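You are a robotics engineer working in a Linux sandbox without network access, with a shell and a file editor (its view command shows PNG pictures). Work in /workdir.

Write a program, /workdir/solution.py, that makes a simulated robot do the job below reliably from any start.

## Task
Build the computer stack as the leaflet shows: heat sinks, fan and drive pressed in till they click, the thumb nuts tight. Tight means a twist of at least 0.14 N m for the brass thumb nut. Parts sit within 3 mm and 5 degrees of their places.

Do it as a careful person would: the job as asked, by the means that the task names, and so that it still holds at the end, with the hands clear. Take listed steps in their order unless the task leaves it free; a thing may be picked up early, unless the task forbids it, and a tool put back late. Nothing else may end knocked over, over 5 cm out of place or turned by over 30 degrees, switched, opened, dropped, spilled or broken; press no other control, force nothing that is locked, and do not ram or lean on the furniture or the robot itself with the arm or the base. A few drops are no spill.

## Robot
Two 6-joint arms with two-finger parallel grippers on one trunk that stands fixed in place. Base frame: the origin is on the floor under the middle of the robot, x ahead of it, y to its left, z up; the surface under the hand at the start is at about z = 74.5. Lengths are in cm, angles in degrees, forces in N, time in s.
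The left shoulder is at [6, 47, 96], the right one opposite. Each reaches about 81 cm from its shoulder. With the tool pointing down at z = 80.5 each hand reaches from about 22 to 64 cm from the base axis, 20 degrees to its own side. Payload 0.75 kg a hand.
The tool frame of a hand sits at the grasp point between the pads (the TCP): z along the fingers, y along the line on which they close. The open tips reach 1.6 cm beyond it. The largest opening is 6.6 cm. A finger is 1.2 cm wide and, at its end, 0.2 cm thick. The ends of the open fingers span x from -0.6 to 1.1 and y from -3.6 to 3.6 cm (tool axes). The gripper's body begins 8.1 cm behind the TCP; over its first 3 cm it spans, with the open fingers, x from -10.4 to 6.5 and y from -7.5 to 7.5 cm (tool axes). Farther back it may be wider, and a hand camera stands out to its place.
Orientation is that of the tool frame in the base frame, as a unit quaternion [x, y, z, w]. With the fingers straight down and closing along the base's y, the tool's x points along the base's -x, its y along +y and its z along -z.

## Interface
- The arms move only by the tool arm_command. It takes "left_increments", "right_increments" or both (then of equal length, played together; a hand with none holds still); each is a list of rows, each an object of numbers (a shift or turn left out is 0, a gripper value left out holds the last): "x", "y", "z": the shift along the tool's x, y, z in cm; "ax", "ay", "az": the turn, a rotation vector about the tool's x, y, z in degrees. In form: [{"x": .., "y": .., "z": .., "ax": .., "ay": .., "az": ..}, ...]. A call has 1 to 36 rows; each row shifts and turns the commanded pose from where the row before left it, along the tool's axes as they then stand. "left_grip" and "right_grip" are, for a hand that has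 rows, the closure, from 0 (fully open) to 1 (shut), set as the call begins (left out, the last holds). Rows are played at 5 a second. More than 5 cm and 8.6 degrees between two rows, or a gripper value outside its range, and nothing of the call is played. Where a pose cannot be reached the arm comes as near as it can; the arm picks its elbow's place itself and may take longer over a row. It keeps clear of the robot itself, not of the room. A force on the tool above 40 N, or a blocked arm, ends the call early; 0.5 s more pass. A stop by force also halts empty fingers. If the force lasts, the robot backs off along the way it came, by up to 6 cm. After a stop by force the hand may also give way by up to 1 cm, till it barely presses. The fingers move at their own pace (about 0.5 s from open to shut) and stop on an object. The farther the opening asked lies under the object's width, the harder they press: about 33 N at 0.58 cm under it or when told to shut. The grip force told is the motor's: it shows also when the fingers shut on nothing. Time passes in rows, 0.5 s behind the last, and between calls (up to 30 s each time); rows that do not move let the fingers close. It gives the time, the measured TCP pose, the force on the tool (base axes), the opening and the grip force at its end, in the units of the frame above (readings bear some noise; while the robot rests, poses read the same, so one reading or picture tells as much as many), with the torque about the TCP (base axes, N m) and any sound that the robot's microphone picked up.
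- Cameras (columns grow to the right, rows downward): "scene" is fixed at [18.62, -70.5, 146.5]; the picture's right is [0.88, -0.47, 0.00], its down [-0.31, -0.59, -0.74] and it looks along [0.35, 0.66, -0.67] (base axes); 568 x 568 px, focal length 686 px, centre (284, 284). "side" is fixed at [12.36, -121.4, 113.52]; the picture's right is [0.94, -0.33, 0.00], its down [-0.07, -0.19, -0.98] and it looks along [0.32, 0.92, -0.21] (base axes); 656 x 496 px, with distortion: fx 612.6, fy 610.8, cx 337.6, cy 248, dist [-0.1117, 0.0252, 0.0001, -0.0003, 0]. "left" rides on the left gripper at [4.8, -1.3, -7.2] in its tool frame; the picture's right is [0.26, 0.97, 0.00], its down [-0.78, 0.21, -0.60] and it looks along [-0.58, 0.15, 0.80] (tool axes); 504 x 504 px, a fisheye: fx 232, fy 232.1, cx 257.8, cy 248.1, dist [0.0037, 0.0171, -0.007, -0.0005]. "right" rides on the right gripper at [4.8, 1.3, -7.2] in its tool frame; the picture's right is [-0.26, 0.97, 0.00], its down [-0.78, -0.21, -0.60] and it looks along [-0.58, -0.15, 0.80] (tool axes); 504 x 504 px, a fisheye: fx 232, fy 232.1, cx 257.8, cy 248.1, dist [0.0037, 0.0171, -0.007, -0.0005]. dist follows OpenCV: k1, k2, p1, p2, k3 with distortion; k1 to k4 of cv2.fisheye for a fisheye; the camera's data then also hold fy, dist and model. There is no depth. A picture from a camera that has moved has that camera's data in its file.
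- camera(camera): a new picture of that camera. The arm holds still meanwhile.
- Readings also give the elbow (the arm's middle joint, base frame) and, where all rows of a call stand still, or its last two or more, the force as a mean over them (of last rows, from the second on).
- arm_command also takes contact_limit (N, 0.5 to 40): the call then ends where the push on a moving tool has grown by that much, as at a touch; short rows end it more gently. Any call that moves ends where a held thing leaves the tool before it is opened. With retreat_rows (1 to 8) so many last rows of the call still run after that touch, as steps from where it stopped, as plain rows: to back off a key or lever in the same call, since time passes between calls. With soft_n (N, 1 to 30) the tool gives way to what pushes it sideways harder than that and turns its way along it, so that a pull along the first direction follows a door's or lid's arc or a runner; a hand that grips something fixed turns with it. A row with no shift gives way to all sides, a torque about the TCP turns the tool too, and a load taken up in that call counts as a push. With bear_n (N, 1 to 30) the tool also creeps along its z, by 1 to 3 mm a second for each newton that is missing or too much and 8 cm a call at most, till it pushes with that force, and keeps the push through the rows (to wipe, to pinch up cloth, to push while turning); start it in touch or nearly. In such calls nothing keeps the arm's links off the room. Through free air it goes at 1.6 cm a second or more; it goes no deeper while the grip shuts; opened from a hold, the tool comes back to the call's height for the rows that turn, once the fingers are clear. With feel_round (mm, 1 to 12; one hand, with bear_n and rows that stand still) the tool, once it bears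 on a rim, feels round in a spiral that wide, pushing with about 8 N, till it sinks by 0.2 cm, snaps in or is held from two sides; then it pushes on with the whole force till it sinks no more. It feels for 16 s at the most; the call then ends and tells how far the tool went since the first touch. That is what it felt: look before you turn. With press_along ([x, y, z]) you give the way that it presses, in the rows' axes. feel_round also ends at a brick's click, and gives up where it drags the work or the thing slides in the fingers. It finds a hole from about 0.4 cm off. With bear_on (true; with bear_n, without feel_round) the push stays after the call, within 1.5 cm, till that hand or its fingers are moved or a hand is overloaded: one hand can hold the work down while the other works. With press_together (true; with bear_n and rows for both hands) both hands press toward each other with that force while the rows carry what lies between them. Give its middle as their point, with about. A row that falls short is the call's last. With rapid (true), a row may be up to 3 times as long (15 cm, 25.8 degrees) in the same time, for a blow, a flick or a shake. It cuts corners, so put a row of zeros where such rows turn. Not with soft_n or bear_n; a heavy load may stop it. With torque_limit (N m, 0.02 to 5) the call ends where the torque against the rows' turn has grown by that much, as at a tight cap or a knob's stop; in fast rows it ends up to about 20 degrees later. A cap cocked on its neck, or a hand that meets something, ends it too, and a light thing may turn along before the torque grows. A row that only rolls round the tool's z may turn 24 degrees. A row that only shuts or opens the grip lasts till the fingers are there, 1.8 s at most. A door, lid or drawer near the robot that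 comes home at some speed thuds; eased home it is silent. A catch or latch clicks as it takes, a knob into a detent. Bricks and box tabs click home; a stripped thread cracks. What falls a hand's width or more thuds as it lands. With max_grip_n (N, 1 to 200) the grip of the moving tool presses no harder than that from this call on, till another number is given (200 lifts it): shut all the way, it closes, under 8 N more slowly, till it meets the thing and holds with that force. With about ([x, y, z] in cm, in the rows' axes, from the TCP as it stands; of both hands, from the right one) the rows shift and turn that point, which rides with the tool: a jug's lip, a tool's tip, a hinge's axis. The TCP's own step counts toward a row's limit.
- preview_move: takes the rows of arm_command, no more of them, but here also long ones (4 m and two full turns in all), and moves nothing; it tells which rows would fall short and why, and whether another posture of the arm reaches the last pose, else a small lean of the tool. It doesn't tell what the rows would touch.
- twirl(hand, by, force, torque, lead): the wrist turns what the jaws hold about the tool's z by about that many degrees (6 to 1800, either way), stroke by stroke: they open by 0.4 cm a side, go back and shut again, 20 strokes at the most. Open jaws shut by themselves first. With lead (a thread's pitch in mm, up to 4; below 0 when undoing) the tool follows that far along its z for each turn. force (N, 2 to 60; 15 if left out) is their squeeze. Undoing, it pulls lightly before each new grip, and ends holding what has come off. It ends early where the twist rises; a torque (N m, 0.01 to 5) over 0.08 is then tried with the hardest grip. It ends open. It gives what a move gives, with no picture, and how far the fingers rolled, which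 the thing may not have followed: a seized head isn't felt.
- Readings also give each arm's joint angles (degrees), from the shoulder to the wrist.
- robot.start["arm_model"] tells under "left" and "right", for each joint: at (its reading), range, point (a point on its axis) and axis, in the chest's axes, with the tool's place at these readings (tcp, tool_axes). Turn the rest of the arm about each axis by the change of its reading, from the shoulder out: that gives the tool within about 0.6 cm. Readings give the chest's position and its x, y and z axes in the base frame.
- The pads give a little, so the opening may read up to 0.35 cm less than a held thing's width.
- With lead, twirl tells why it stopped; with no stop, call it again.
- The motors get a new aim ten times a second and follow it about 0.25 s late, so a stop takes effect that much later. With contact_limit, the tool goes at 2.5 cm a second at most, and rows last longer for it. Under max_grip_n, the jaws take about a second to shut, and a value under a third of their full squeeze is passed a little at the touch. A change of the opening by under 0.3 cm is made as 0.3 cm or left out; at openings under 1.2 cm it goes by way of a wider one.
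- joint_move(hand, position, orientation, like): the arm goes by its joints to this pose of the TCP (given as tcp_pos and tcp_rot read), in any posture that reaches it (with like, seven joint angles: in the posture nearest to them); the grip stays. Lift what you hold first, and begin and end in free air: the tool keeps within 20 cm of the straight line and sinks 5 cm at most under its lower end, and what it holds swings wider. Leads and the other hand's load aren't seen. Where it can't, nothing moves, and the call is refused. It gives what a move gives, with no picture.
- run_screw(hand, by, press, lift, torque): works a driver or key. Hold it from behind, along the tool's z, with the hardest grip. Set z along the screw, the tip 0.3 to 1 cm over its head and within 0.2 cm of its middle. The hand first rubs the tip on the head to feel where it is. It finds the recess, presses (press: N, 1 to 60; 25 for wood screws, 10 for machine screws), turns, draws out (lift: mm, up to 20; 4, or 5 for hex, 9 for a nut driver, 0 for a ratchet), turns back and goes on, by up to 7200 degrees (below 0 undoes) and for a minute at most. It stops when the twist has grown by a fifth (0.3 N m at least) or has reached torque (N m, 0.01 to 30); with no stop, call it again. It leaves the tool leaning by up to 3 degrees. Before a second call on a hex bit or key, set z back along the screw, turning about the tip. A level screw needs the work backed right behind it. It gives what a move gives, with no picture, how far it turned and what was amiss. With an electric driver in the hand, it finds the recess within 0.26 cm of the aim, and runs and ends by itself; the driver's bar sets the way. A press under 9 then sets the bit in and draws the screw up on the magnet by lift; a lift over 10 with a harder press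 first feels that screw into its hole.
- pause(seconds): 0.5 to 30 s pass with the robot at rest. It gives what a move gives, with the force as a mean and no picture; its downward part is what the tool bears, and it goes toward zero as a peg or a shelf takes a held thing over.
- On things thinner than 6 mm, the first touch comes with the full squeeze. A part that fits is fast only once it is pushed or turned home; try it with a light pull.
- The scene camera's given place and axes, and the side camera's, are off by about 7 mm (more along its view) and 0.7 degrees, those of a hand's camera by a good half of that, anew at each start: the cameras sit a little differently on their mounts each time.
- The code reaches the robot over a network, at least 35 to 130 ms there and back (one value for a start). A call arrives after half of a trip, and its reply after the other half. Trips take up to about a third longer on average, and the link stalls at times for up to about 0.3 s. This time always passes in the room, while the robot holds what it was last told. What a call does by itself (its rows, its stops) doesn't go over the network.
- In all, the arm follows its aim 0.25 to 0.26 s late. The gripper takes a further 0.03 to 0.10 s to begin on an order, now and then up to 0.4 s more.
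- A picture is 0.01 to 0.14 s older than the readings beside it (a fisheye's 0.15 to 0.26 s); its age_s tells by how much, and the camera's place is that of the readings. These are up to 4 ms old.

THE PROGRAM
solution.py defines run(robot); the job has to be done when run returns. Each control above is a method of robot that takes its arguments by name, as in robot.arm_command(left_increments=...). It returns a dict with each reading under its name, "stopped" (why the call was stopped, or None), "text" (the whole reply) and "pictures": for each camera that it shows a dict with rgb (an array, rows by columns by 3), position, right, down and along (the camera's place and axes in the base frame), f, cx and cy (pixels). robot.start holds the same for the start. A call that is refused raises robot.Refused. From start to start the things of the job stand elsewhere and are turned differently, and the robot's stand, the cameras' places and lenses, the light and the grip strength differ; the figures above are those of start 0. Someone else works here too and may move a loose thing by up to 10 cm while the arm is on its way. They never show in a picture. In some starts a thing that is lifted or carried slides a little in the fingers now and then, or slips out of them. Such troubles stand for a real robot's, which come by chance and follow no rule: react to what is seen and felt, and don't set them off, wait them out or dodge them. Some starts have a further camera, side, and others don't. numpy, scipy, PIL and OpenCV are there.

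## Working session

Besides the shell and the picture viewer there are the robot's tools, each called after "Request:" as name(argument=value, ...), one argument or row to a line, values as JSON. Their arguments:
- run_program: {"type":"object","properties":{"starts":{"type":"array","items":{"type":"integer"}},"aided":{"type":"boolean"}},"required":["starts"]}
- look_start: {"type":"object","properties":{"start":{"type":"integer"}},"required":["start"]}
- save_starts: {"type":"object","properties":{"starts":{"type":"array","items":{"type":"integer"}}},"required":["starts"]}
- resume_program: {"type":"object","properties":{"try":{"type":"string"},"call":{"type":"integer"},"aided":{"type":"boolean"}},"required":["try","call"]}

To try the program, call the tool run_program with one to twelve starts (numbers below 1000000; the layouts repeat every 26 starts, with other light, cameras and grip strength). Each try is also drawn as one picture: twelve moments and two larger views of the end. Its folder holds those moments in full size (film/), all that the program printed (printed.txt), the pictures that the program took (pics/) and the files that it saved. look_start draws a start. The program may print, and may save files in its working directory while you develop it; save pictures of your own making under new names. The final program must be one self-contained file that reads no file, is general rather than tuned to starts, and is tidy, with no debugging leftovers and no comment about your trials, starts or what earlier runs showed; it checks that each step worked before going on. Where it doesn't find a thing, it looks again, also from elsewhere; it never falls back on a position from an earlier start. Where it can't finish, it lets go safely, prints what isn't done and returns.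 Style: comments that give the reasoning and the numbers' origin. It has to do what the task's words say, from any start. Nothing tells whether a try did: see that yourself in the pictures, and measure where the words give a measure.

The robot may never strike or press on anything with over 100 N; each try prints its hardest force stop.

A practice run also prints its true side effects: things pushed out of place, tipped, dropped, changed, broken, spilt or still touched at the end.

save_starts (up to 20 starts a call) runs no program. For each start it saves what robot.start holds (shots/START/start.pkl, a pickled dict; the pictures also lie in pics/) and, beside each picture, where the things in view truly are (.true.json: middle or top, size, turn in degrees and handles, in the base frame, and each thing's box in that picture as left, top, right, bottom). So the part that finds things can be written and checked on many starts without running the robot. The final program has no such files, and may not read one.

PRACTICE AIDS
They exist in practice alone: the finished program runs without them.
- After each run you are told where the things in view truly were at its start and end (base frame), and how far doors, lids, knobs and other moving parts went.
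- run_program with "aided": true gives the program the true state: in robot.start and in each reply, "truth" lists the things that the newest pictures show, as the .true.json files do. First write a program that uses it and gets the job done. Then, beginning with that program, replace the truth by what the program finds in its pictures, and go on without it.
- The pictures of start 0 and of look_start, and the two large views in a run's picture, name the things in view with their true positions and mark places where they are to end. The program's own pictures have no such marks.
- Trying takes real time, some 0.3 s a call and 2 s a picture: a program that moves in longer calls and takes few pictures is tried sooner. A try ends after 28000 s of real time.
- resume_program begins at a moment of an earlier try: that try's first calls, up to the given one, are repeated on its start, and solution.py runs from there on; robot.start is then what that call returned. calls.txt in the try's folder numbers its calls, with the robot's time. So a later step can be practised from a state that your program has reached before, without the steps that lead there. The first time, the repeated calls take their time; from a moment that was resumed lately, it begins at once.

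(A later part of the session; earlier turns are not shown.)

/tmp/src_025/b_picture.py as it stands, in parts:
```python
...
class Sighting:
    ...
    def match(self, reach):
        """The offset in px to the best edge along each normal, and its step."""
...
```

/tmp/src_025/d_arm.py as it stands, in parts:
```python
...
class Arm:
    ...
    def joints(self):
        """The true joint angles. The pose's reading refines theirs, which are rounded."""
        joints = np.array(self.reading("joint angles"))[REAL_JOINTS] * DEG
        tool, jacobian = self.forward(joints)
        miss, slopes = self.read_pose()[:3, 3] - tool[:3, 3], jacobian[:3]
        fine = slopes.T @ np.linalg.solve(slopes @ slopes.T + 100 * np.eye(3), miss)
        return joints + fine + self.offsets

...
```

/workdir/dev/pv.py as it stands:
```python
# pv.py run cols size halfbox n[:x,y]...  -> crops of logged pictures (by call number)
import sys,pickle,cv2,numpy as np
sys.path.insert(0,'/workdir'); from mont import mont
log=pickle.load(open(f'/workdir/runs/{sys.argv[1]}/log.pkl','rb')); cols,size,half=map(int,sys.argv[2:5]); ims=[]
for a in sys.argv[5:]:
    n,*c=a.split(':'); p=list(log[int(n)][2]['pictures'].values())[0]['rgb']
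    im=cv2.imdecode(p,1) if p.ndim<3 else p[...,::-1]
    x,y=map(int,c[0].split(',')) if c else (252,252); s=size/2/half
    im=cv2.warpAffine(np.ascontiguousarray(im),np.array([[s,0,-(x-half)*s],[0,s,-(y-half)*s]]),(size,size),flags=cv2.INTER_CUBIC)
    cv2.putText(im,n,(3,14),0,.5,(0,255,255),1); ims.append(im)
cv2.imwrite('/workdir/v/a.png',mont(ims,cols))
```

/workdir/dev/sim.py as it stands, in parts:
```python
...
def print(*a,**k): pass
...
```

```bash
cd /workdir && for k in "small heat sink" "fan" "drive" "large heat sink"; do echo "== $k"; for r in runs/027_*; do awk -v k="$k" 'index($0,"seat " k){f=1} /step/{f=0} f' $r/notes.txt | grep -E "gap|check|snap|click" | sed -E "s/^[0-9]+ t[0-9]+ //; s/gap press \[ *[-0-9.]+ +[-0-9.]+ +([-0-9.]+) *\] ([0-9]+).*/P\2:\1/; s/gap $k ([-0-9.]+).*/g\1/; s/check .*sur [0-9]+ (\[[^]]*\]).*/\1/; s/call.*/CLICK/" | head -14 | tr '\n' ' '; echo; done; done; echo; python - <<'EOF'
import re,glob,numpy as np,collections
D=collections.defaultdict(list)
for f in glob.glob('/workdir/runs/02[17]_*/notes.txt'):
    for l in open(f):
        m=re.match(r'\d+ t\d+ check (main board|add-on board|top panel|long spacer|short spacer|thumb nut) sup ([\d.]+) .*\[(.*)\]\[(.*)\]',l)
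        if m and float(m[2])>.35:
            t=np.array(m[3].split(),float); r=np.array(m[4].split(),float)*np.pi/180
            hx,hy={'main board':(4.4,2.9),'add-on board':(6.4,2.95),'top panel':(6.4,2.95)}.get(m[1],(0,0))
            D[m[1]].append(t[2]+abs(r[0])*hy+abs(r[1])*hx)
for k,v in D.items(): print(k,np.sort(v).round(2)[-10:],np.min(v).round(2),len(v))
EOF
```

```text
== small heat sink
g-0.03 [-0.13  0.01  0.07] P6:0.11 P11:0.08 CLICK P16:0.02 
g0.27 [-0.07 -0.05  0.04] P6:0.19 P11:0.17 P16:0.14 P21:0.12 P26:0.11 P31:0.12 P36:0.11 trouble the small heat sink didn't click [ 0.09 -0.11  0.01] P6:0.19 P11:0.18 P16:0.17 
g0.33 g0.35 g0.26 [ 0.02 -0.03  0.09] P6:0.08 P11:0.05 CLICK P16:-0. 
g0.03 [-0.07 -0.07  0.07] P6:0.13 CLICK P11:0.07 
g-0.06 [-0.06  0.01  0.06] P6:0.09 P11:0.09 CLICK P16:0.01 
g0.08 [ 0.05 -0.01  0.06] P6:0.11 P11:0.07 CLICK P16:0.05 
g-0.12 [-0.1  -0.01 -0.  ] CLICK P6:-0.02 
g0.25 [-0.1  -0.02  0.07] P6:0.07 P11:0.07 P16:0.06 CLICK P21:0. 
g0.34 g0.01 [-0.13  0.01  0.11] P6:0.12 P11:0.1 P16:0.1 CLICK P21:0.03 
g0.11 [ 0.03 -0.    0.01] P6:0.09 P11:0.07 CLICK P16:0.01 
g0.03 [-0.09 -0.01  0.1 ] P6:0.18 P11:0.17 CLICK P16:0.09 
== fan
g0.02 [-0.   -0.05  0.15] P6:0.06 P11:0.04 CLICK P16:-0.08 

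g0.07 [-0.05  0.02  0.03] P6:0.03 P11:0.01 CLICK P16:-0.07 
g0.06 [-0.01  0.03  0.05] P6:0.07 CLICK P11:-0.03 
g0.05 [0.03 0.   0.14] P6:0.05 P11:0.04 CLICK P16:-0.06 
g0.01 [-0.01 -0.04  0.12] P6:0.06 P11:0.04 CLICK P16:-0.03 
g0.19 [-0.   -0.01  0.1 ] P6:-0.02 P11:-0.02 CLICK P16:-0.1 
g0.07 [0.05 0.05 0.16] P6:0.02 P11:0.01 CLICK P16:-0.09 
g0.06 [ 0.05 -0.02  0.19] P6:0.04 P11:0.03 CLICK P16:-0.07 
g0.01 [-0.06 -0.02  0.12] P6:0.05 P11:0.04 CLICK P16:-0.08 
g-0.00 [0.02 0.06 0.09] P6:0.11 P11:0.09 CLICK P16:-0.03 
== drive
g0.20 [ 0.05  0.03 -0.02] P6:0.04 CLICK P11:-0.07 

g0.02 [0.03 0.06 0.  ] CLICK P6:-0.06 
g0.02 [ 0.02  0.   -0.01] P6:0.07 CLICK P11:-0. 
g-0.04 [ 0.04 -0.07 -0.04] P6:0.04 CLICK P11:-0.05 
g-0.02 [ 0.08  0.01 -0.05] P6:0.04 CLICK P11:-0.06 
g0.01 [-0.06 -0.   -0.04] P6:-0.03 CLICK P11:-0.1 
g-0.05 [ 0.01 -0.05  0.01] P6:-0.02 CLICK P11:-0.1 
g-0.02 [ 0.13 -0.01 -0.07] P6:0.06 CLICK P11:-0.05 
g-0.03 [ 0.08 -0.04 -0.02] P6:0.06 CLICK P11:-0.04 
g-0.04 [ 0.08 -0.05 -0.05] P6:0.1 CLICK P11:0.02 
== large heat sink
g0.18 [ 0.01 -0.12  0.16] CLICK P6:0.09 
g0.14 [-0.06  0.09  0.04] CLICK P6:-0.02 
g0.16 [ 0.04 -0.03  0.11] P6:0.12 CLICK P11:0. 
g0.15 [-0.    0.    0.08] CLICK P6:0.13 
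g0.11 [-0.05  0.04 -0.01] CLICK P6:0.05 
g0.12 [-0.01  0.03  0.09] CLICK P6:0.09 
g0.13 [0.01 0.05 0.05] CLICK P6:-0.02 
g0.13 [0.   0.08 0.06] P6:0.14 CLICK P11:0.04 
g0.14 [0.02 0.06 0.11] CLICK P6:0.08 
g0.43 g0.17 [-0.01 -0.07  0.13] P6:0.14 CLICK P11:0.02 
g0.18 [0.   0.02 0.16] CLICK P6:0.14 

main board [0.03 0.03 0.03 0.04 0.04 0.05 0.05 0.05 0.08 0.11] -0.04 21
long spacer [0. 0. 0. 0. 0. 0. 0. 0. 0. 0.] -0.22 68
add-on board [-0.01 -0.01 -0.01 -0.01 -0.01 -0.    0.    0.01  0.01  0.01] -0.05 17
short spacer [-0.11 -0.11 -0.1  -0.1  -0.1  -0.1  -0.09 -0.06 -0.06 -0.05] -0.25 68
top panel [0.04 0.04 0.04 0.07 0.09 0.12 0.29 0.34 0.37 0.38] -0.02 17
thumb nut [0.2  0.21 0.22 0.22 0.23 0.23 0.24 0.24 0.25 0.26] -0.26 134
```

```bash
cd /workdir && awk '/step 18/{f=1} f' runs/027_start49/notes.txt | grep -v " move " | head -70 | cut -c1-170
```

```text
901 t1459 step 18
904 t1474 track thumb nut sup 0.78 exp 40 sur 1 True
904 t1474 grasp right thumb nut [57.37 -2.54 75.08] 9.30 31.98
909 t1480 closed 1.76 1.90 [0.02 0.12 0.02][-0.1 -0.   0. ] True
911 t1482 load thumb nut sup 0.71 exp 20 sur 1 [-0.08 -0.03 -0.01][-0.1  0.7  0.1] [ 0.65 -0.02  1.88]
913 t1486 load thumb nut sup 0.76 exp 21 sur 0 [-0.01 -0.01  0.01][ 0.   0.2 -0. ] [ 0.65 -0.03  1.89]
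913 t1486 track frame sup 0.39 exp 493 sur 5 False
916 t1496 track frame sup 0.62 exp 603 sur 1 True
920 t1511 load thumb nut sup 0.75 exp 21 sur 0 [-0.01 -0.    0.  ][-0.   0.1  0. ] [ 0.64 -0.03  1.89]
920 t1511 rest right thumb nut [25.  -5.  74.5] 0.12
930 t1536 track thumb nut sup 0.15 exp 40 sur 2 False
930 t1536 trouble the thumb nut isn't where it was
932 t1538 track frame sup 0.53 exp 398 sur 2 True
932 t1538 nudged thumb nut sup 0.54 exp 40 sur 5 [1.08 1.17 0.01][ 0.  0. -0.]
932 t1538 track thumb nut sup 0.54 exp 40 sur 5 True
934 t1542 track thumb nut sup 0.28 exp 40 sur 0 False
934 t1542 trouble the thumb nut isn't where it was
936 t1544 track frame sup 0.49 exp 311 sur 0 True
936 t1544 track thumb nut sup 0.51 exp 40 sur 0 True
938 t1548 track thumb nut sup 0.32 exp 40 sur 1 False
938 t1548 trouble the thumb nut isn't where it was
940 t1550 track frame sup 0.50 exp 315 sur 1 True
940 t1550 track thumb nut sup 0.53 exp 40 sur 0 True
942 t1554 track thumb nut sup 0.33 exp 40 sur 0 False
942 t1554 trouble the thumb nut isn't where it was
944 t1556 track frame sup 0.50 exp 291 sur 0 True
944 t1556 track thumb nut sup 0.54 exp 40 sur 0 True
946 t1560 track thumb nut sup 0.26 exp 40 sur 1 False
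946 t1560 trouble the thumb nut isn't where it was
948 t1562 track frame sup 0.51 exp 305 sur 0 True
948 t1562 track thumb nut sup 0.56 exp 40 sur 0 True
950 t1566 track thumb nut sup 0.28 exp 40 sur 1 False
950 t1566 trouble the thumb nut isn't where it was
950 t1566 step 18
```

```bash
cd /workdir && python dev/pv.py 027_start49 4 420 200 920 930 932 934 && cp v/a.png v/b.png && python - <<'EOF'
import cv2,numpy as np,glob
a=cv2.imread('/workdir/v/b.png'); fs=sorted(glob.glob('/workdir/runs/027_start49/fits/09[34]*nut*'))[:4]
b=np.hstack([cv2.resize(cv2.imread(f),(420,420)) for f in fs]); cv2.imwrite('/workdir/v/a.png',np.vstack([a[:,:1680],b]))
EOF
awk '$1>=920 && $1<=930' runs/027_start49/notes.txt | cut -c1-150
```

```text
920 t1511 load thumb nut sup 0.75 exp 21 sur 0 [-0.01 -0.    0.  ][-0.   0.1  0. ] [ 0.64 -0.03  1.89]
920 t1511 rest right thumb nut [25.  -5.  74.5] 0.12
921 t1514 move right [ 0.   -0.07 -0.66] 0.00 [4.6, 12.2, -5.0] 1.76
922 t1514 move right [-0.03 -0.    0.83] 0.00 [-4.0, -12.6, 3.1] 1.76
923 t1517 move right [0.03 0.13 1.33] 0.00 [0.6, 4.1, 1.2] 1.76
924 t1518 move right [-0.15 -0.42  0.33] 0.00 [1.1, 3.2, -5.6] 1.76
926 t1521 move right [ 0.13 -0.01  1.05] 0.00 [1.2, 4.0, -6.7] 2.96
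928 t1530 move right [0.13 0.24 2.19] 0.00 [6.0, 3.3, 2.8] 2.96
929 t1536 move left [0.02 0.07 0.08] 0.00 [-5.4, 14.1, 1.9] 6.57
930 t1536 track thumb nut sup 0.15 exp 40 sur 2 False
930 t1536 trouble the thumb nut isn't where it was
```

View /workdir/v/a.png

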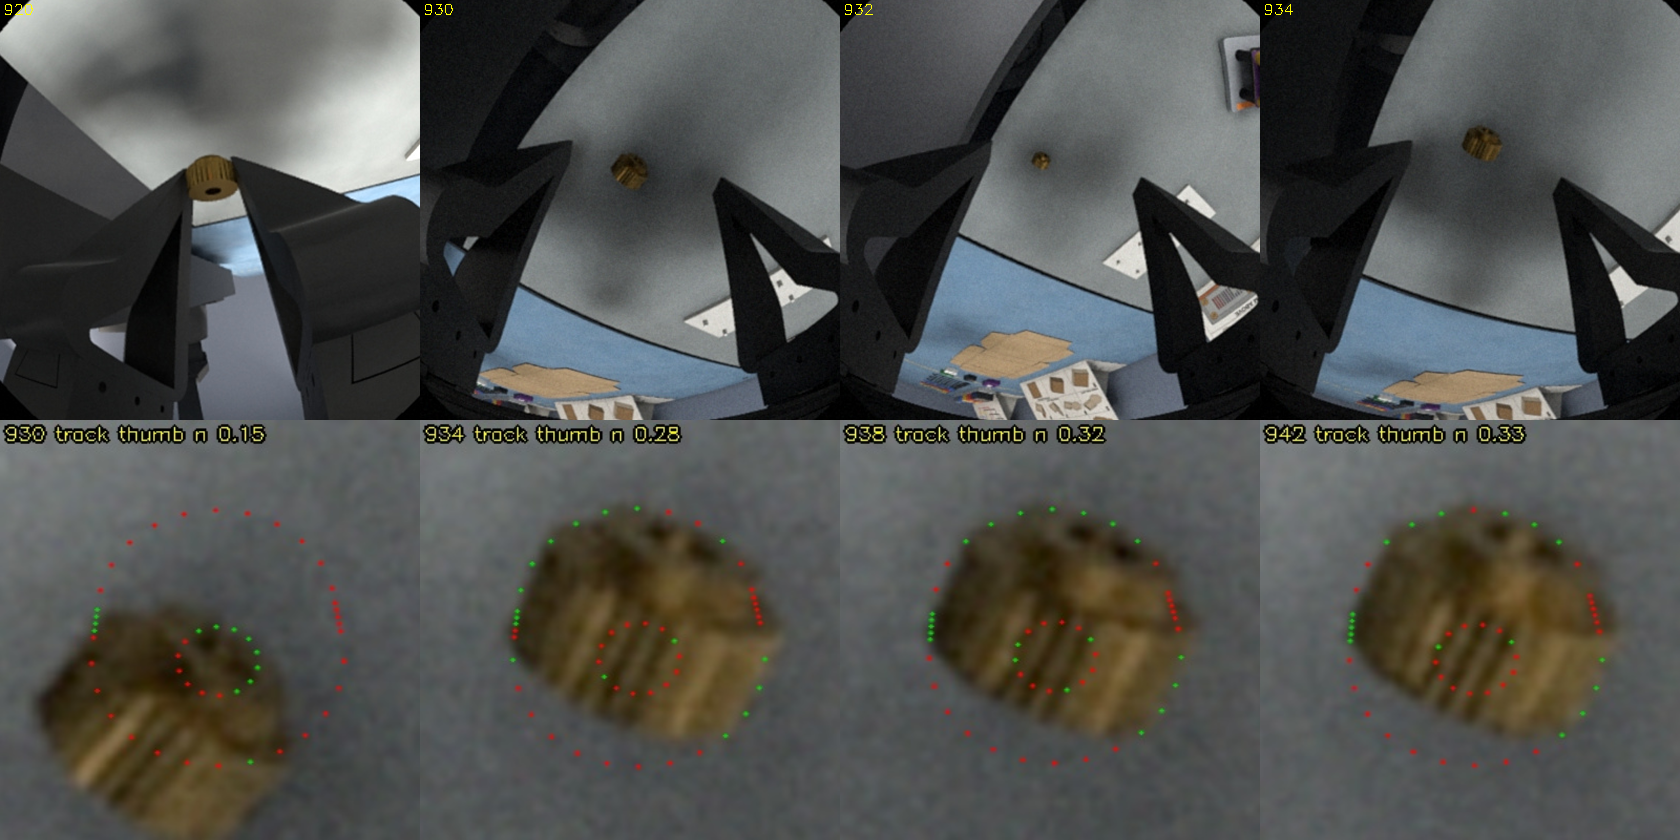

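```bash
cd /workdir && python - <<'EOF'
import pickle,numpy as np,glob
np.set_printoptions(precision=1,suppress=True,linewidth=200)
log=pickle.load(open('runs/027_start49/log.pkl','rb'))
print(np.array(log[0][2]['arm_model']['right']['range']))
for n in range(916,929):
    name,a,r=log[n]
    if 'right_joint angles' in r: print(n,name,r['right_joint angles'],r['right_tcp_pos'],r['right_elbow'],[l for l in r['text'].split('\n') if not l.startswith(('left','right','chest','time','truth'))])
def load(f):
    out=[]
    with open(f,'rb') as h:
        while True:
            try: out.append(pickle.load(h))
            except EOFError: return out
for f in sorted(glob.glob('runs/02[17]_*/joints.pkl')):
    for n,hand,want,got,d,J,bias,push,learn,done in load(f):
        e=np.degrees(want-got)
        if np.abs(e).max()>2.0 and not push: print(f[5:16],n,hand,np.degrees(want),e,done)
EOF
```

```text
[[-175.  175.]
 [-104.   70.]
 [   0.    0.]
 [   2.  178.]
 [-175.  175.]
 [-105.  126.]
 [-175.  175.]]
917 arm_command [26.6, -29.1, 0.0, 128.4, -0.9, 81.5, 26.5] [23.99, -38.34, 100.26] [-2.39, -51.2, 125.1] []
918 arm_command [70.6, 57.8, 0.0, 52.0, -11.7, 102.5, 161.4] [25.12, -4.7, 80.29] [15.5, -20.09, 107.0] []
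919 arm_command [70.6, 58.6, 0.0, 52.0, -11.7, 102.0, 161.6] [25.09, -4.77, 79.57] [15.49, -19.9, 106.59] []
921 arm_command [70.7, 58.6, 0.0, 52.0, -11.7, 101.8, 161.5] [25.07, -4.68, 79.51] [15.49, -19.9, 106.59] []
922 arm_command [70.7, 60.1, 0.0, 51.9, -11.6, 100.1, 161.7] [25.04, -4.62, 78.0] [15.6, -19.62, 105.79] []
923 arm_command [70.7, 60.2, 0.0, 52.0, -11.6, 99.6, 161.8] [25.1, -4.48, 77.85] [15.6, -19.62, 105.79] []
924 arm_command [70.7, 60.1, 0.0, 51.9, -11.7, 101.2, 161.7] [24.95, -4.9, 78.19] [15.6, -19.62, 105.79] []
925 arm_command [70.7, 60.1, 0.0, 52.0, -11.7, 101.1, 161.7] [24.94, -4.91, 78.14] [15.6, -19.62, 105.79] []
926 arm_command [70.7, 56.4, 0.0, 50.5, -12.2, 106.8, 160.4] [25.07, -4.91, 82.76] [15.39, -20.29, 107.72] []
927 arm_command [27.4, -29.1, 0.0, 124.3, -0.9, 85.3, 27.4] [24.18, -37.97, 102.44] [-2.41, -51.29, 125.09] []
928 arm_command [27.4, -29.2, 0.0, 124.3, -0.9, 85.3, 27.4] [24.16, -37.98, 102.43] [-2.41, -51.29, 125.09] []
021_start30 374 left [ 37.6  43.3  62.6  -0.4  73.9 -69.6] [ -1.   13.  -23.9   0.1  10.8  33.1] False
021_start30 935 left [35.1 43.7 58.  -0.  78.3 -0. ] [-0.6  1.4  0.  -0.2  0.6  4.3] True
021_start30 937 left [52.5 17.8 85.3  0.  77.  52.4] [-0.4  1.2 -0.1 -0.1  0.3  4.1] True
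021_start30 939 left [ 16.5 -11.4 122.1   0.   69.3  16.5] [-0.3  1.3 -0.2 -0.   0.6  4. ] True
021_start30 941 left [ 16.6   7.5 100.    0.   72.6  16.5] [-0.1  0.5 -0.  -0.   0.3  3.2] True
021_start30 943 left [11.7 18.3 85.  -2.2 66.9 12.3] [-0.1  0.4  0.2 -0.1 -0.   3.5] True
021_start30 945 left [ 38.6  37.2  54.9 -10.2  75.5  40. ] [-0.1  0.3  0.3 -0.3 -0.2  2.9] True
021_start30 947 left [44.3 30.1 65.6  0.  84.3 44.2] [-0.1  0.1 -0.3  0.1  0.5  2.7] True
021_start30 949 left [  9.4 -33.1 131.6   0.   81.6   9.4] [-0.3  0.8 -0.2  0.1  0.1  2.3] True
021_start30 977 left [57.9 52.8 56.2  0.  71.  12.9] [ 0.1  0.3 -0.5 -0.1  0.5  2.2] True
021_start39 18 left [ 38.8  47.   37.1 -10.   83.5  38.8] [-0.1  1.2 -2.2  0.   0.9 -0.4] True
021_start40 31 right [ 43.7  49.9  32.1 -12.3  85.   43.3] [-0.  -1.2  2.7 -0.1 -1.3  0.3] True
021_start40 704 left [51.2 38.6 67.3  0.  74.1 -0. ] [ 1.2  1.3  0.9  0.6 -0.7  5.8] True
021_start40 706 left [ 49.2  32.6  78.2   0.   69.3 117.9] [ 0.7  1.4  0.7  0.5 -1.   5.3] True
021_start40 709 left [  53.3   32.6   78.1   -0.    69.3 -118. ] [ 0.7  1.2 -0.3  0.2 -0.2  5. ] True
021_start40 711 left [52.5 17.8 85.3  0.  77.  52.4] [ 0.5  0.9  0.3  0.3 -0.7  4.7] True
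021_start40 713 left [ 16.5 -11.4 122.1   0.   69.3  16.5] [ 0.1  1.3  0.3  0.3 -0.3  4.4] True
021_start40 715 left [ 16.6   7.5 100.    0.   72.6  16.5] [ 0.8  0.5 -0.  -0.   0.1  4.4] True
021_start40 717 left [11.7 18.3 85.1 -2.2 66.9 12.3] [ 0.1  0.1  0.5  0.4 -0.4  3.6] True
021_start40 719 left [ 38.6  37.1  55.  -10.2  75.5  40. ] [-0.   0.7 -0.3 -0.2 -0.   3.4] True
021_start40 721 left [44.3 30.1 65.7  0.  84.3 44.2] [ 0.1  0.6 -1.   0.   0.3  3. ] True
021_start40 723 left [  9.4 -33.1 131.6   0.   81.6   9.4] [-0.8  0.4  0.2  0.2  0.1  2.4] True
021_start40 745 left [53.8 28.9 67.6  0.  83.5 53.8] [ 0.4  0.2 -0.5 -0.2  0.5  2.6] True
021_start40 747 left [ 23.9  -4.  114.3   0.   69.8  23.9] [ 0.2  0.4  0.2  0.2 -0.3  2.5] True
021_start41 641 left [ 58.6  59.6  42.6   0.   77.8 164.6] [-0.1  2.  -1.6  0.2  1.1  0.6] True
021_start45 255 right [35.1 63.4 33.9 -0.8 74.8  5.2] [-0.1 -1.1  2.2  0.1 -1.2  0. ] True
021_start45 860 left [36.8 28.2 85.7  0.  66.1 -0. ] [ 0.2 -1.1  2.6 -0.4 -1.2 -0.3] True
021_start45 867 left [53.9 28.9 67.6  0.  83.5 53.8] [ 1.9 -5.3  9.6 -0.9 -3.7  1.6] True
021_start45 869 left [ 24.   -4.  114.3   0.   69.8  23.9] [-4.7  2.2 -2.3  1.1  0.7 -4.9] True
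021_start45 871 left [22.2 14.6 90.   0.  75.4 22.1] [-1.   2.4 -3.5  0.7  1.4 -1.2] True
021_start45 873 left [17.1 25.  74.7 -3.1 70.9 17.8] [ 0.2  3.8 -5.8  2.4  1.3 -0.3] True
021_start45 875 left [ 41.1  50.4  30.7 -10.4  86.8  40.6] [  2.2 -10.6  18.2   0.3 -10.6   4.1] True
021_start45 877 left [46.3 45.2 39.   0.  95.8 46.3] [ 2.  -7.6 13.5 -1.6 -6.3  1.9] True
021_start45 879 left [  9.5 -33.2 131.6   0.   81.6   9.4] [-16.    5.   -2.8   1.8  -1.9 -15.8] True
021_start45 1002 left [38.4 29.7 83.1  0.  67.2 -0. ] [ 0.3 -0.9  2.6 -0.8 -0.8  0.6] True
021_start45 1007 left [  40.7   24.5   92.    -0.    63.5 -117.8] [-0.2 -1.1  2.3 -0.4 -0.7 -0.1] True
021_start45 1009 left [48.3 22.4 78.1  0.  79.5 48.3] [ 0.9 -2.8  5.6 -0.8 -1.6  1.3] True
021_start45 1011 left [ 13.9  -4.3 114.6   0.   69.8  13.9] [-5.6  5.2 -5.3  2.   0.9 -6.1] True
021_start45 1013 left [14.6 14.4 90.3  0.  75.4 14.6] [-1.6  4.8 -6.7  1.2  2.1 -1.9] True
021_start45 1015 left [10.8 22.4 78.8 -2.  69.1 11.3] [ 0.1  6.1 -9.   3.1  2.9 -0.7] True
021_start45 1017 left [36.9 41.7 46.8 -9.7 78.8 37.7] [ 1.5 -0.8  1.3  0.5 -2.   1.9] True
021_start45 1019 left [41.  37.1 53.6  0.  89.4 41. ] [ 1.4 -2.8  4.3 -1.3 -1.8  1.8] True
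021_start45 1021 left [  9.5 -33.2 131.6   0.   81.6   9.4] [-19.    5.3  -3.1   2.   -1.8 -18.7] True
021_start45 1030 right [ 44.1  50.5  30.8 -12.4  85.7  43.5] [-0.1 -1.2  2.7  0.1 -1.5  0.4] True
021_start45 1208 left [36.1 54.3 38.1 -0.  87.7 -0. ] [ 3.1 -2.8  5.2 -0.8 -2.4  3.1] True
021_start45 1332 left [ 56.8  44.1  73.2   0.1  62.6 116. ] [ 0.2  8.8 -0.3 -1.8  0.7 23.9] True
021_start45 1334 left [ 56.8  37.7  68.7   0.1  73.5 101. ] [ 0.2  7.7  0.1 -1.4  0.3 23.4] True
021_start45 1335 left [ 56.8  46.1  73.5   0.1  60.4 101. ] [ 0.1  8.2 -0.6 -0.8  0.6 23.1] True
021_start45 1336 left [ 56.8  47.3  73.6   0.1  59.1 101. ] [-0.1  7.3  0.1 -0.  -0.1 22.1] True
021_start45 1337 left [ 56.8  47.5  73.6   0.1  58.9 101. ] [-0.1  7.4  0.3 -0.1 -0.2 22.1] True
021_start45 1338 left [ 56.8  47.7  73.6   0.1  58.7 101. ] [ 0.1  7.3  0.6 -0.3 -0.2 22.3] True
021_start45 1340 left [56.8 37.6 70.6  0.3 64.1 78.8] [-0.   7.2  0.6 -0.1 -0.6 21.7] True
021_start45 1342 left [  9.5 -33.2 131.6   0.   81.6   9.4] [ 0.1  7.9 -0.4 -0.2  0.2 22.3] True
021_start45 1360 left [ 65.1  52.7  56.4  -0.   70.9 -10. ] [ 0.   7.5 -0.6 -0.3  0.5 22.3] True
021_start45 1362 left [ 65.2  48.   51.5  -0.   80.5 -24.9] [-0.   5.8  0.3  0.  -0.1 21.7] True
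021_start45 1363 left [ 65.2  54.6  56.6  -0.   68.8 -24.9] [ 0.1  6.1  0.2 -0.1  0.2 21.3] True
021_start45 1364 left [ 65.2  55.6  56.8  -0.   67.7 -24.9] [-0.   5.6  0.2  0.1 -0.  20.4] True
021_start45 1365 left [ 65.2  55.8  56.8  -0.   67.5 -24.9] [-0.   5.6  0.3 -0.1 -0.4 20.5] True
021_start45 1366 left [ 65.2  56.   56.8  -0.   67.2 -24.9] [-0.   5.7  0.1  0.1  0.  20.2] True
021_start45 1368 left [ 65.2  47.1  52.9  -0.1  74.2 -45. ] [ 0.   5.3  0.5 -0.1 -0.3 20.7] True
021_start45 1370 left [  9.5 -33.2 131.6   0.   81.6   9.4] [-0.1  6.  -0.2  0.  -0.1 20.3] True
021_start45 1388 left [ 63.4  40.3  80.6  -0.   59.1 -11.7] [ 0.1  5.3  0.2 -0.2 -0.2 20.3] True
021_start45 1390 left [ 63.8  36.   78.4  -0.   65.7 -26.4] [-0.1  3.3  0.5  0.3 -0.4 19.6] True
021_start45 1391 left [ 63.8  42.5  80.6  -0.   56.9 -26.4] [-0.   4.1  0.1 -0.3 -0.1 19.4] True
021_start45 1392 left [ 63.8  43.7  80.7  -0.   55.6 -26.4] [ 0.   3.4  0.5 -0.  -0.1 19. ] True
021_start45 1393 left [ 63.8  43.9  80.7  -0.   55.4 -26.4] [ 0.   3.8 -0.8 -0.   0.4 18.7] True
021_start45 1394 left [ 63.8  44.2  80.7  -0.   55.1 -26.4] [ 0.   3.9 -0.4  0.1  0.1 18.6] True
021_start45 1396 left [ 63.8  33.6  77.5  -0.1  65.5 -45. ] [-0.   3.8 -0.3  0.   0.1 18.8] True
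021_start45 1398 left [ 65.2  52.5  56.8  -0.   70.7 -84.8] [-0.1  4.4 -1.7 -0.   1.  18.5] True
021_start45 1400 left [ 65.2  49.8  55.2  -0.   75.1 -99.8] [-0.1  2.  -0.9 -0.1  0.5 18.1] True
021_start45 1401 left [ 65.2  54.2  57.3  -0.   68.5 -99.8] [ 0.1  3.   0.5  0.  -0.4 18. ] True
021_start45 1402 left [ 65.2  55.3  57.4  -0.   67.3 -99.8] [ 0.   2.2  0.3 -0.   0.  17.1] True
021_start45 1403 left [ 65.2  55.5  57.4  -0.   67.1 -99.8] [-0.   2.4 -0.3  0.1  0.1 17.2] True
021_start45 1404 left [ 65.2  55.7  57.4  -0.   66.9 -99.8] [-0.   2.3  0.4  0.1 -0.1 17.2] True
021_start45 1406 left [  65.2   47.6   51.8   -0.    78.  -117. ] [-0.   1.7  0.8  0.  -0.4 17.3] True
021_start45 1408 left [  57.    44.1   73.3   -0.    62.5 -153.8] [ 0.   2.3  0.7  0.  -0.7 17.2] True
021_start45 1410 left [  57.    41.8   72.5   -0.    65.6 -153.8] [-0.1  0.3 -0.2  0.3  2.  23.1] True
021_start45 1411 left [  57.    46.    73.7   -0.    60.3 -153.8] [-0.4  4.5  1.   1.  -3.5 23.1] True
021_start45 1412 left [  57.    47.2   73.8   -0.    59.  -153.8] [-0.8  5.9  1.   1.6 -4.4 23. ] True
021_start45 1413 left [  57.    47.4   73.8   -0.    58.8 -153.8] [-1.   6.1  1.   1.7 -4.9 23. ] True
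021_start45 1414 left [  57.    47.6   73.8   -0.    58.5 -153.8] [-1.4  6.4  1.   2.4 -5.5 23. ] True
021_start45 1416 left [  58.4   37.7   70.    -2.3   70.2 -177. ] [-0.3 -2.9 -2.7  0.7  6.1 -0.3] True
021_start45 1418 left [ 63.7  40.2  80.9   0.   58.9 153.5] [ 0.4  1.2 -1.2 -0.9  0.6 15.8] True
021_start45 1420 left [ 63.6  39.7  80.7   0.   59.5 138.5] [ 0.3  0.7 -0.4 -0.5 -0.  15.1] True
021_start45 1421 left [ 63.6  42.2  81.2   0.   56.6 138.5] [ 0.1  0.4  0.1 -0.3  0.  15. ] True
021_start45 1422 left [ 63.6  43.5  81.2   0.   55.3 138.5] [ 0.1  0.2 -0.2 -0.  -0.1 14.4] True
021_start45 1424 left [ 63.6  40.7  80.9   0.   58.3 138.5] [ 0.   0.1  0.1  0.1 -0.1 14.1] True
021_start45 1427 left [ 43.1  45.   59.5  -0.3  75.  -57.9] [ 0.1  0.4 -0.1 -0.  -0.  14.2] True
021_start45 1430 left [ 42.9  45.9  58.4  -0.   75.9 159.9] [-0.1  0.1  0.1 -0.1  0.  13.6] True
021_start45 1432 left [ 43.   46.1  58.8  -0.2  75.2 160. ] [-0.   0.1  0.   0.1 -0.2 13.2] True
021_start45 1433 left [ 43.   46.3  59.1  -0.2  74.7 160. ] [-0.1  0.1 -0.1 -0.2  0.2 12.8] True
021_start45 1434 left [ 43.   46.3  59.1  -0.2  74.7 160. ] [-0.1  0.  -0.   0.1  0.  12.3] True
021_start45 1435 left [ 43.   46.3  59.1  -0.2  74.7 160. ] [-0.   0.  -0.  -0.2 -0.1 12.1] True
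021_start45 1436 left [ 43.   46.3  59.1  -0.2  74.7 160. ] [-0.   0.   0.1  0.1  0.1 11.3] True
021_start45 1439 left [  42.9   46.9   59.5   -0.1   73.8 -162.1] [ 0.   0.  -0.   0.  -0.1 10.1] True
021_start45 1441 left [  42.9   45.7   58.1   -0.1   76.4 -172.2] [-0.  -1.1 -1.1  0.1  2.   4.7] True
021_start45 1445 left [ 42.9  45.5  58.4   0.   76.1 160. ] [ -0.3  -1.   -0.3   0.9   1.4 235. ] True
021_start45 1447 left [ 42.9  46.1  59.1   0.   74.9 160. ] [ -0.   -0.5   0.    0.1   0.9 -12.8] True
021_start45 1583 left [  9.5 -33.2 131.6   0.   81.6   9.4] [-42.3  10.4  -6.5   2.9  -4.5 -41.9] True
021_start46 835 left [  9.5 -33.2 131.6   0.   81.6   9.5] [-0.4  2.6 -0.2  0.2 -0.4  1.1] True
027_start39 18 left [ 38.8  47.   37.1 -10.   83.5  38.8] [-0.1  1.3 -2.1 -0.1  1.  -0.2] True
027_start39 150 right [64.2 61.  41.6 -1.5 53.1  4.1] [-0.   1.3 -3.2 -0.2  1.8  0.4] True
027_start39 152 right [64.1 60.8 42.  -1.3 52.8  4. ] [-0.1  1.1 -2.4 -0.   0.9  0.1] True
027_start46 181 right [ 79.7  50.6  78.2 -54.2  56.6 113.4] [ 0.1  5.4 -0.6 -2.8 -3.1  4.7] True
027_start46 182 right [ 79.7  51.4  78.  -54.6  56.2 114.1] [ 0.1  5.9  0.1 -2.9 -3.3  5.3] True
027_start46 183 right [ 79.6  45.5  78.  -51.6  59.5 108.7] [-0.   3.8  1.3 -2.5 -4.3  5.6] True
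027_start46 185 right [ 79.7  38.5  75.3 -47.6  66.9  99.4] [-0.1  2.7  5.4 -1.9 -6.   6.1] True
027_start46 186 right [ 26.6 -29.2 129.    0.   80.2  26.5] [ -1.9   1.4  10.8   1.9 -11.7  -3.1] True
027_start46 253 right [ 32.7  21.7 111.7  -0.1  46.5  32.5] [-0.1  6.9  1.1  1.4 -8.1 -2. ] True
027_start46 255 right [ 32.8  15.7 109.3  -0.1  55.   32.6] [-0.   3.8  3.2  0.9 -8.8 -1.3] True
027_start46 256 right [ 32.8  23.8 112.2  -0.1  44.1  32.7] [ 0.   6.8 -0.8  0.7 -7.2 -1.3] True
027_start46 257 right [ 32.8  25.9 112.4  -0.1  41.7  32.7] [-0.   6.5 -0.   0.5 -6.3 -0.7] True
027_start46 258 right [ 32.8  26.1 112.4  -0.1  41.4  32.7] [ 0.1  6.4 -0.2  0.4 -6.1 -0.9] True
027_start46 259 right [ 32.8  26.4 112.5  -0.1  41.1  32.7] [-0.   6.4 -0.2  0.4 -6.3 -1.1] True
027_start46 261 right [ 32.8  13.9 110.   -0.5  56.2  33.6] [-0.   3.9  3.4  0.2 -7.9 -0.3] True
027_start46 263 right [48.2 30.4 96.1 -0.1 53.5 32.9] [ 0.2 -3.  -1.1 -0.4  3.4  0.8] True
027_start46 265 right [48.2 33.6 96.7 -0.1 49.6 32.9] [ 0.3 -2.5 -0.4 -0.5  2.4  0.7] True
027_start46 266 right [48.2 32.1 96.5 -0.1 51.3 32.9] [ 0.  -2.2 -0.4  0.1  2.2  0. ] True
027_start49 926 right [ 70.5  56.2  52.5 -11.  103.5 160.8] [ 0.   0.3  1.3  0.4 -2.1  0.6] True
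027_start49 928 right [ 26.6 -29.2 129.    0.   80.2  26.5] [-0.5  0.5  3.9  0.1 -3.9 -0.7] True
027_start49 952 right [ 26.6 -29.2 129.    0.   80.2  26.5] [-0.4 -0.3  3.4  0.1 -3.5 -0.2] True
027_start52 1237 left [  9.5 -33.2 131.6   0.   81.6   9.5] [ 0.3  1.7 -0.8 -0.1  0.   2. ] True
027_start57 253 right [40.6 57.1 45.  -1.7 76.8 29.7] [ 0.  -1.3  2.2  0.1 -1.4 -0.2] True
027_start58 615 left [53.3 36.1 77.9 -0.8 66.   7.8] [22.3  1.6 -4.  -0.2  2.7 49.1] False
```

```bash
cd /workdir && python - <<'EOF'
import pickle,numpy as np,glob
np.set_printoptions(precision=1,suppress=True,linewidth=200)
def load(f):
    out=[]
    with open(f,'rb') as h:
        while True:
            try: out.append(pickle.load(h))
            except EOFError: return out
rows=[]
for f in sorted(glob.glob('runs/02[017]_*/joints.pkl')):
    if '021_start45' in f: continue
    for n,hand,want,got,d,J,bias,push,learn,done in load(f):
        e=np.degrees(want-got); q=np.degrees(want)
        if not push and done: rows.append((f[5:16],n,hand,q,e))
# elbow model: upper arm 30.6 long, at angle q1+11.3 from vertical
def elbow(q):
    a=np.radians(q[1]+11.3); r=30.6*np.sin(a); return np.array([6+r*np.cos(np.radians(q[0])),47-r*np.sin(np.radians(q[0])),96+30.6*np.cos(a)])
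print(elbow([70.7,60.1]))
seen=set()
for r in sorted(rows,key=lambda r:-r[3][0])[:400]:
    k=(r[0],r[2],round(r[3][0]/2),round(r[3][1]/6))
    if k in seen: continue
    seen.add(k)
    if len(seen)<45: print(r[0],r[1],r[2],r[3],elbow(r[3]),r[4][[1,2,4]])
EOF
```

```text
[ 15.6  19.6 105.8]
027_start46 178 right [ 79.7  46.9  78.8 -52.6  58.4 110.5] [ 10.6  21.4 112.1] [ 1.7 -0.1 -1.1]
027_start46 182 right [ 79.7  51.4  78.  -54.6  56.2 114.1] [ 10.9  20.2 110. ] [ 5.9  0.1 -3.3]
027_start46 185 right [ 79.7  38.5  75.3 -47.6  66.9  99.4] [ 10.2  24.  115.7] [ 2.7  5.4 -6. ]
027_start57 582 right [ 79.3  48.   75.8 -47.4  68.9 117.2] [ 10.9  21.1 111.6] [-0.3 -0.2  0.7]
027_start57 585 right [ 79.3  51.7  75.2 -48.2  66.9 119.6] [ 11.1  20.2 109.9] [-0.1 -0.2  0.2]
027_start53 388 right [ 78.3  49.4  72.4 -43.7  79.8 125.5] [ 11.4  20.9 111. ] [-0.2 -0.2 -0.3]
027_start53 386 right [ 78.3  53.6  71.7 -44.2  77.3 128. ] [ 11.6  19.9 109. ] [0. 0. 0.]
021_start46 190 right [ 77.7  49.7  73.5 -43.   77.3 125.1] [ 11.7  20.9 110.9] [-0.3 -0.3 -0. ]
021_start46 188 right [ 77.7  54.   72.8 -43.6  74.5 127.7] [ 11.9  19.8 108.8] [ 0.   0.1 -0.3]
021_start39 116 right [ 77.5  60.9  50.5 -45.2  45.8  73.4] [ 12.3  18.6 105.4] [ 0.  -0.  -0.2]
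021_start39 117 right [ 77.5  64.3  49.6 -47.1  44.   76. ] [ 12.4  18.1 103.6] [-0.1  0.4  0.3]
021_start39 114 right [ 76.   61.7  48.7 -44.   45.2  70.9] [ 13.1  18.6 104.9] [ 0.1  0.1 -0.3]
027_start57 538 right [ 75.2  51.   64.6 -31.7  76.6 115.8] [ 12.9  20.8 110.2] [-0.2 -0.3  0.5]
027_start57 542 right [ 75.1  54.9  64.4 -32.2  73.4 117.9] [ 13.2  19.9 108.4] [-0.   0.2 -0. ]
021_start46 604 right [ 73.   49.2  67.4 -28.9  80.7 126.7] [ 13.8  21.5 111.1] [-0.4  0.5 -0.3]
021_start46 607 right [ 72.9  52.4  67.3 -29.1  77.9 128.2] [ 14.1  20.8 109.5] [-0.1  0.2  0.2]
027_start39 113 right [ 72.8  60.2  51.5 -45.7  42.5  70.6] [ 14.6  19.3 105.7] [ 0.1 -0.9  0.4]
027_start39 109 right [ 72.8  63.5  50.8 -47.7  40.6  73.2] [ 14.7  18.8 104. ] [-0.3  0.4 -0.1]
027_start49 926 right [ 70.5  56.2  52.5 -11.  103.5 160.8] [ 15.5  20.4 107.7] [ 0.3  1.3 -2.1]
027_start49 924 right [ 70.4  59.7  52.7 -10.8  98.4 161.6] [ 15.7  19.7 106. ] [ 0.   0.  -1.6]
027_start47 950 right [ 70.4  61.8  43.6 -24.1  96.6 132.5] [ 15.8  19.4 104.9] [-0.6  0.  -0.2]
027_start47 951 right [ 70.4  64.9  43.4 -24.   94.  133.6] [ 16.   19.  103.3] [-0.2  0.3  0.1]
027_start49 945 left [70.3 56.8 48.3 -0.  74.9 -4.7] [ 15.6  20.3 107.4] [-0.1  0.7 -0.6]
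027_start49 947 left [70.3 36.6 63.1 -0.  80.3 -0. ] [ 13.7  25.6 116.5] [ 0.  -0.2  0.3]
021_start49 107 left [ 70.1  52.2  56.9  -0.   70.9 -19.7] [ 15.3  21.3 109.7] [ 0.1 -0.5  0.2]
027_start39 617 right [ 69.7  62.   44.6 -37.4  83.1 107.4] [ 16.2  19.5 104.8] [-0.3  0.4  0.1]
027_start58 343 right [ 69.4  54.5  56.2 -33.8  78.4 108.9] [ 15.8  20.9 108.6] [-0.3  0.7 -0.1]
027_start58 348 right [ 69.3  58.2  56.  -34.4  75.4 111.1] [ 16.1  20.2 106.7] [ 0.   0.1 -0.1]
021_start40 186 left [68.6 53.9 51.7 -0.  74.4  8.9] [ 16.1  21.1 108.8] [-0.5  0.8 -0.2]
027_start52 113 left [67.5 53.1 32.6  0.  94.3 -0. ] [ 16.6  21.5 109.2] [ 0.  -0.5  0.2]
021_start30 73 left [  67.    57.    47.2   -0.1   75.8 -109.2] [ 17.1  20.8 107.3] [ 0.2 -0.  -0.1]
021_start30 75 left [  67.    56.8   47.3   -0.    75.9 -109.4] [ 17.1  20.9 107.4] [-0.1  0.5 -0.4]
027_start39 263 left [66.4 53.1 58.9 -0.  68.   6.3] [ 17.   21.7 109.2] [-0.3  0.2 -0.2]
027_start39 265 left [66.4 50.9 58.2 -0.  70.9  6.3] [ 16.8  22.2 110.3] [-1.1  1.  -0.7]
027_start52 290 right [ 66.3  47.6  69.7 -30.8  38.7  56.8] [ 16.5  23.  111.8] [-0.3  0.   0.2]
027_start52 288 right [ 66.3  51.4  69.8 -33.3  35.7  59.9] [ 16.9  22.1 110. ] [-0.   0.   0.2]
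027_start52 321 left [ 66.2  51.2  65.  -36.2  82.4 122.2] [ 16.9  22.2 110.1] [-0.  -0.9  0.4]
021_start41 146 right [66.  55.4 54.1 -2.2 70.1 36.9] [ 17.4  21.3 108.1] [-0.  -0.2  0.5]
021_start40 260 right [ 66.   41.4  87.8   8.7  24.6 -16.6] [ 15.9  24.8 114.5] [-0.   0.1 -0.1]
021_start40 262 right [ 66.   37.4  87.4   7.9  29.  -15.4] [ 15.4  26.  116.2] [-0.2  0.2 -0. ]
027_start53 554 right [65.9 58.2 43.2 -0.2 78.5 20.6] [ 17.7  20.8 106.7] [-0.2 -0.2  0.2]
027_start46 75 right [65.7 48.9 62.6  0.3 68.9 65.6] [ 16.9  22.8 111.2] [-0.3 -0.2  0.2]
027_start46 80 right [65.7 52.1 63.1  0.5 64.8 65.4] [ 17.3  22.1 109.7] [ 0.   0.5 -0.3]
027_start58 1050 left [ 65.4  48.5  76.4 -25.8  92.4 148. ] [ 17.   22.9 111.4] [-0.2 -0.  -0.1]
```

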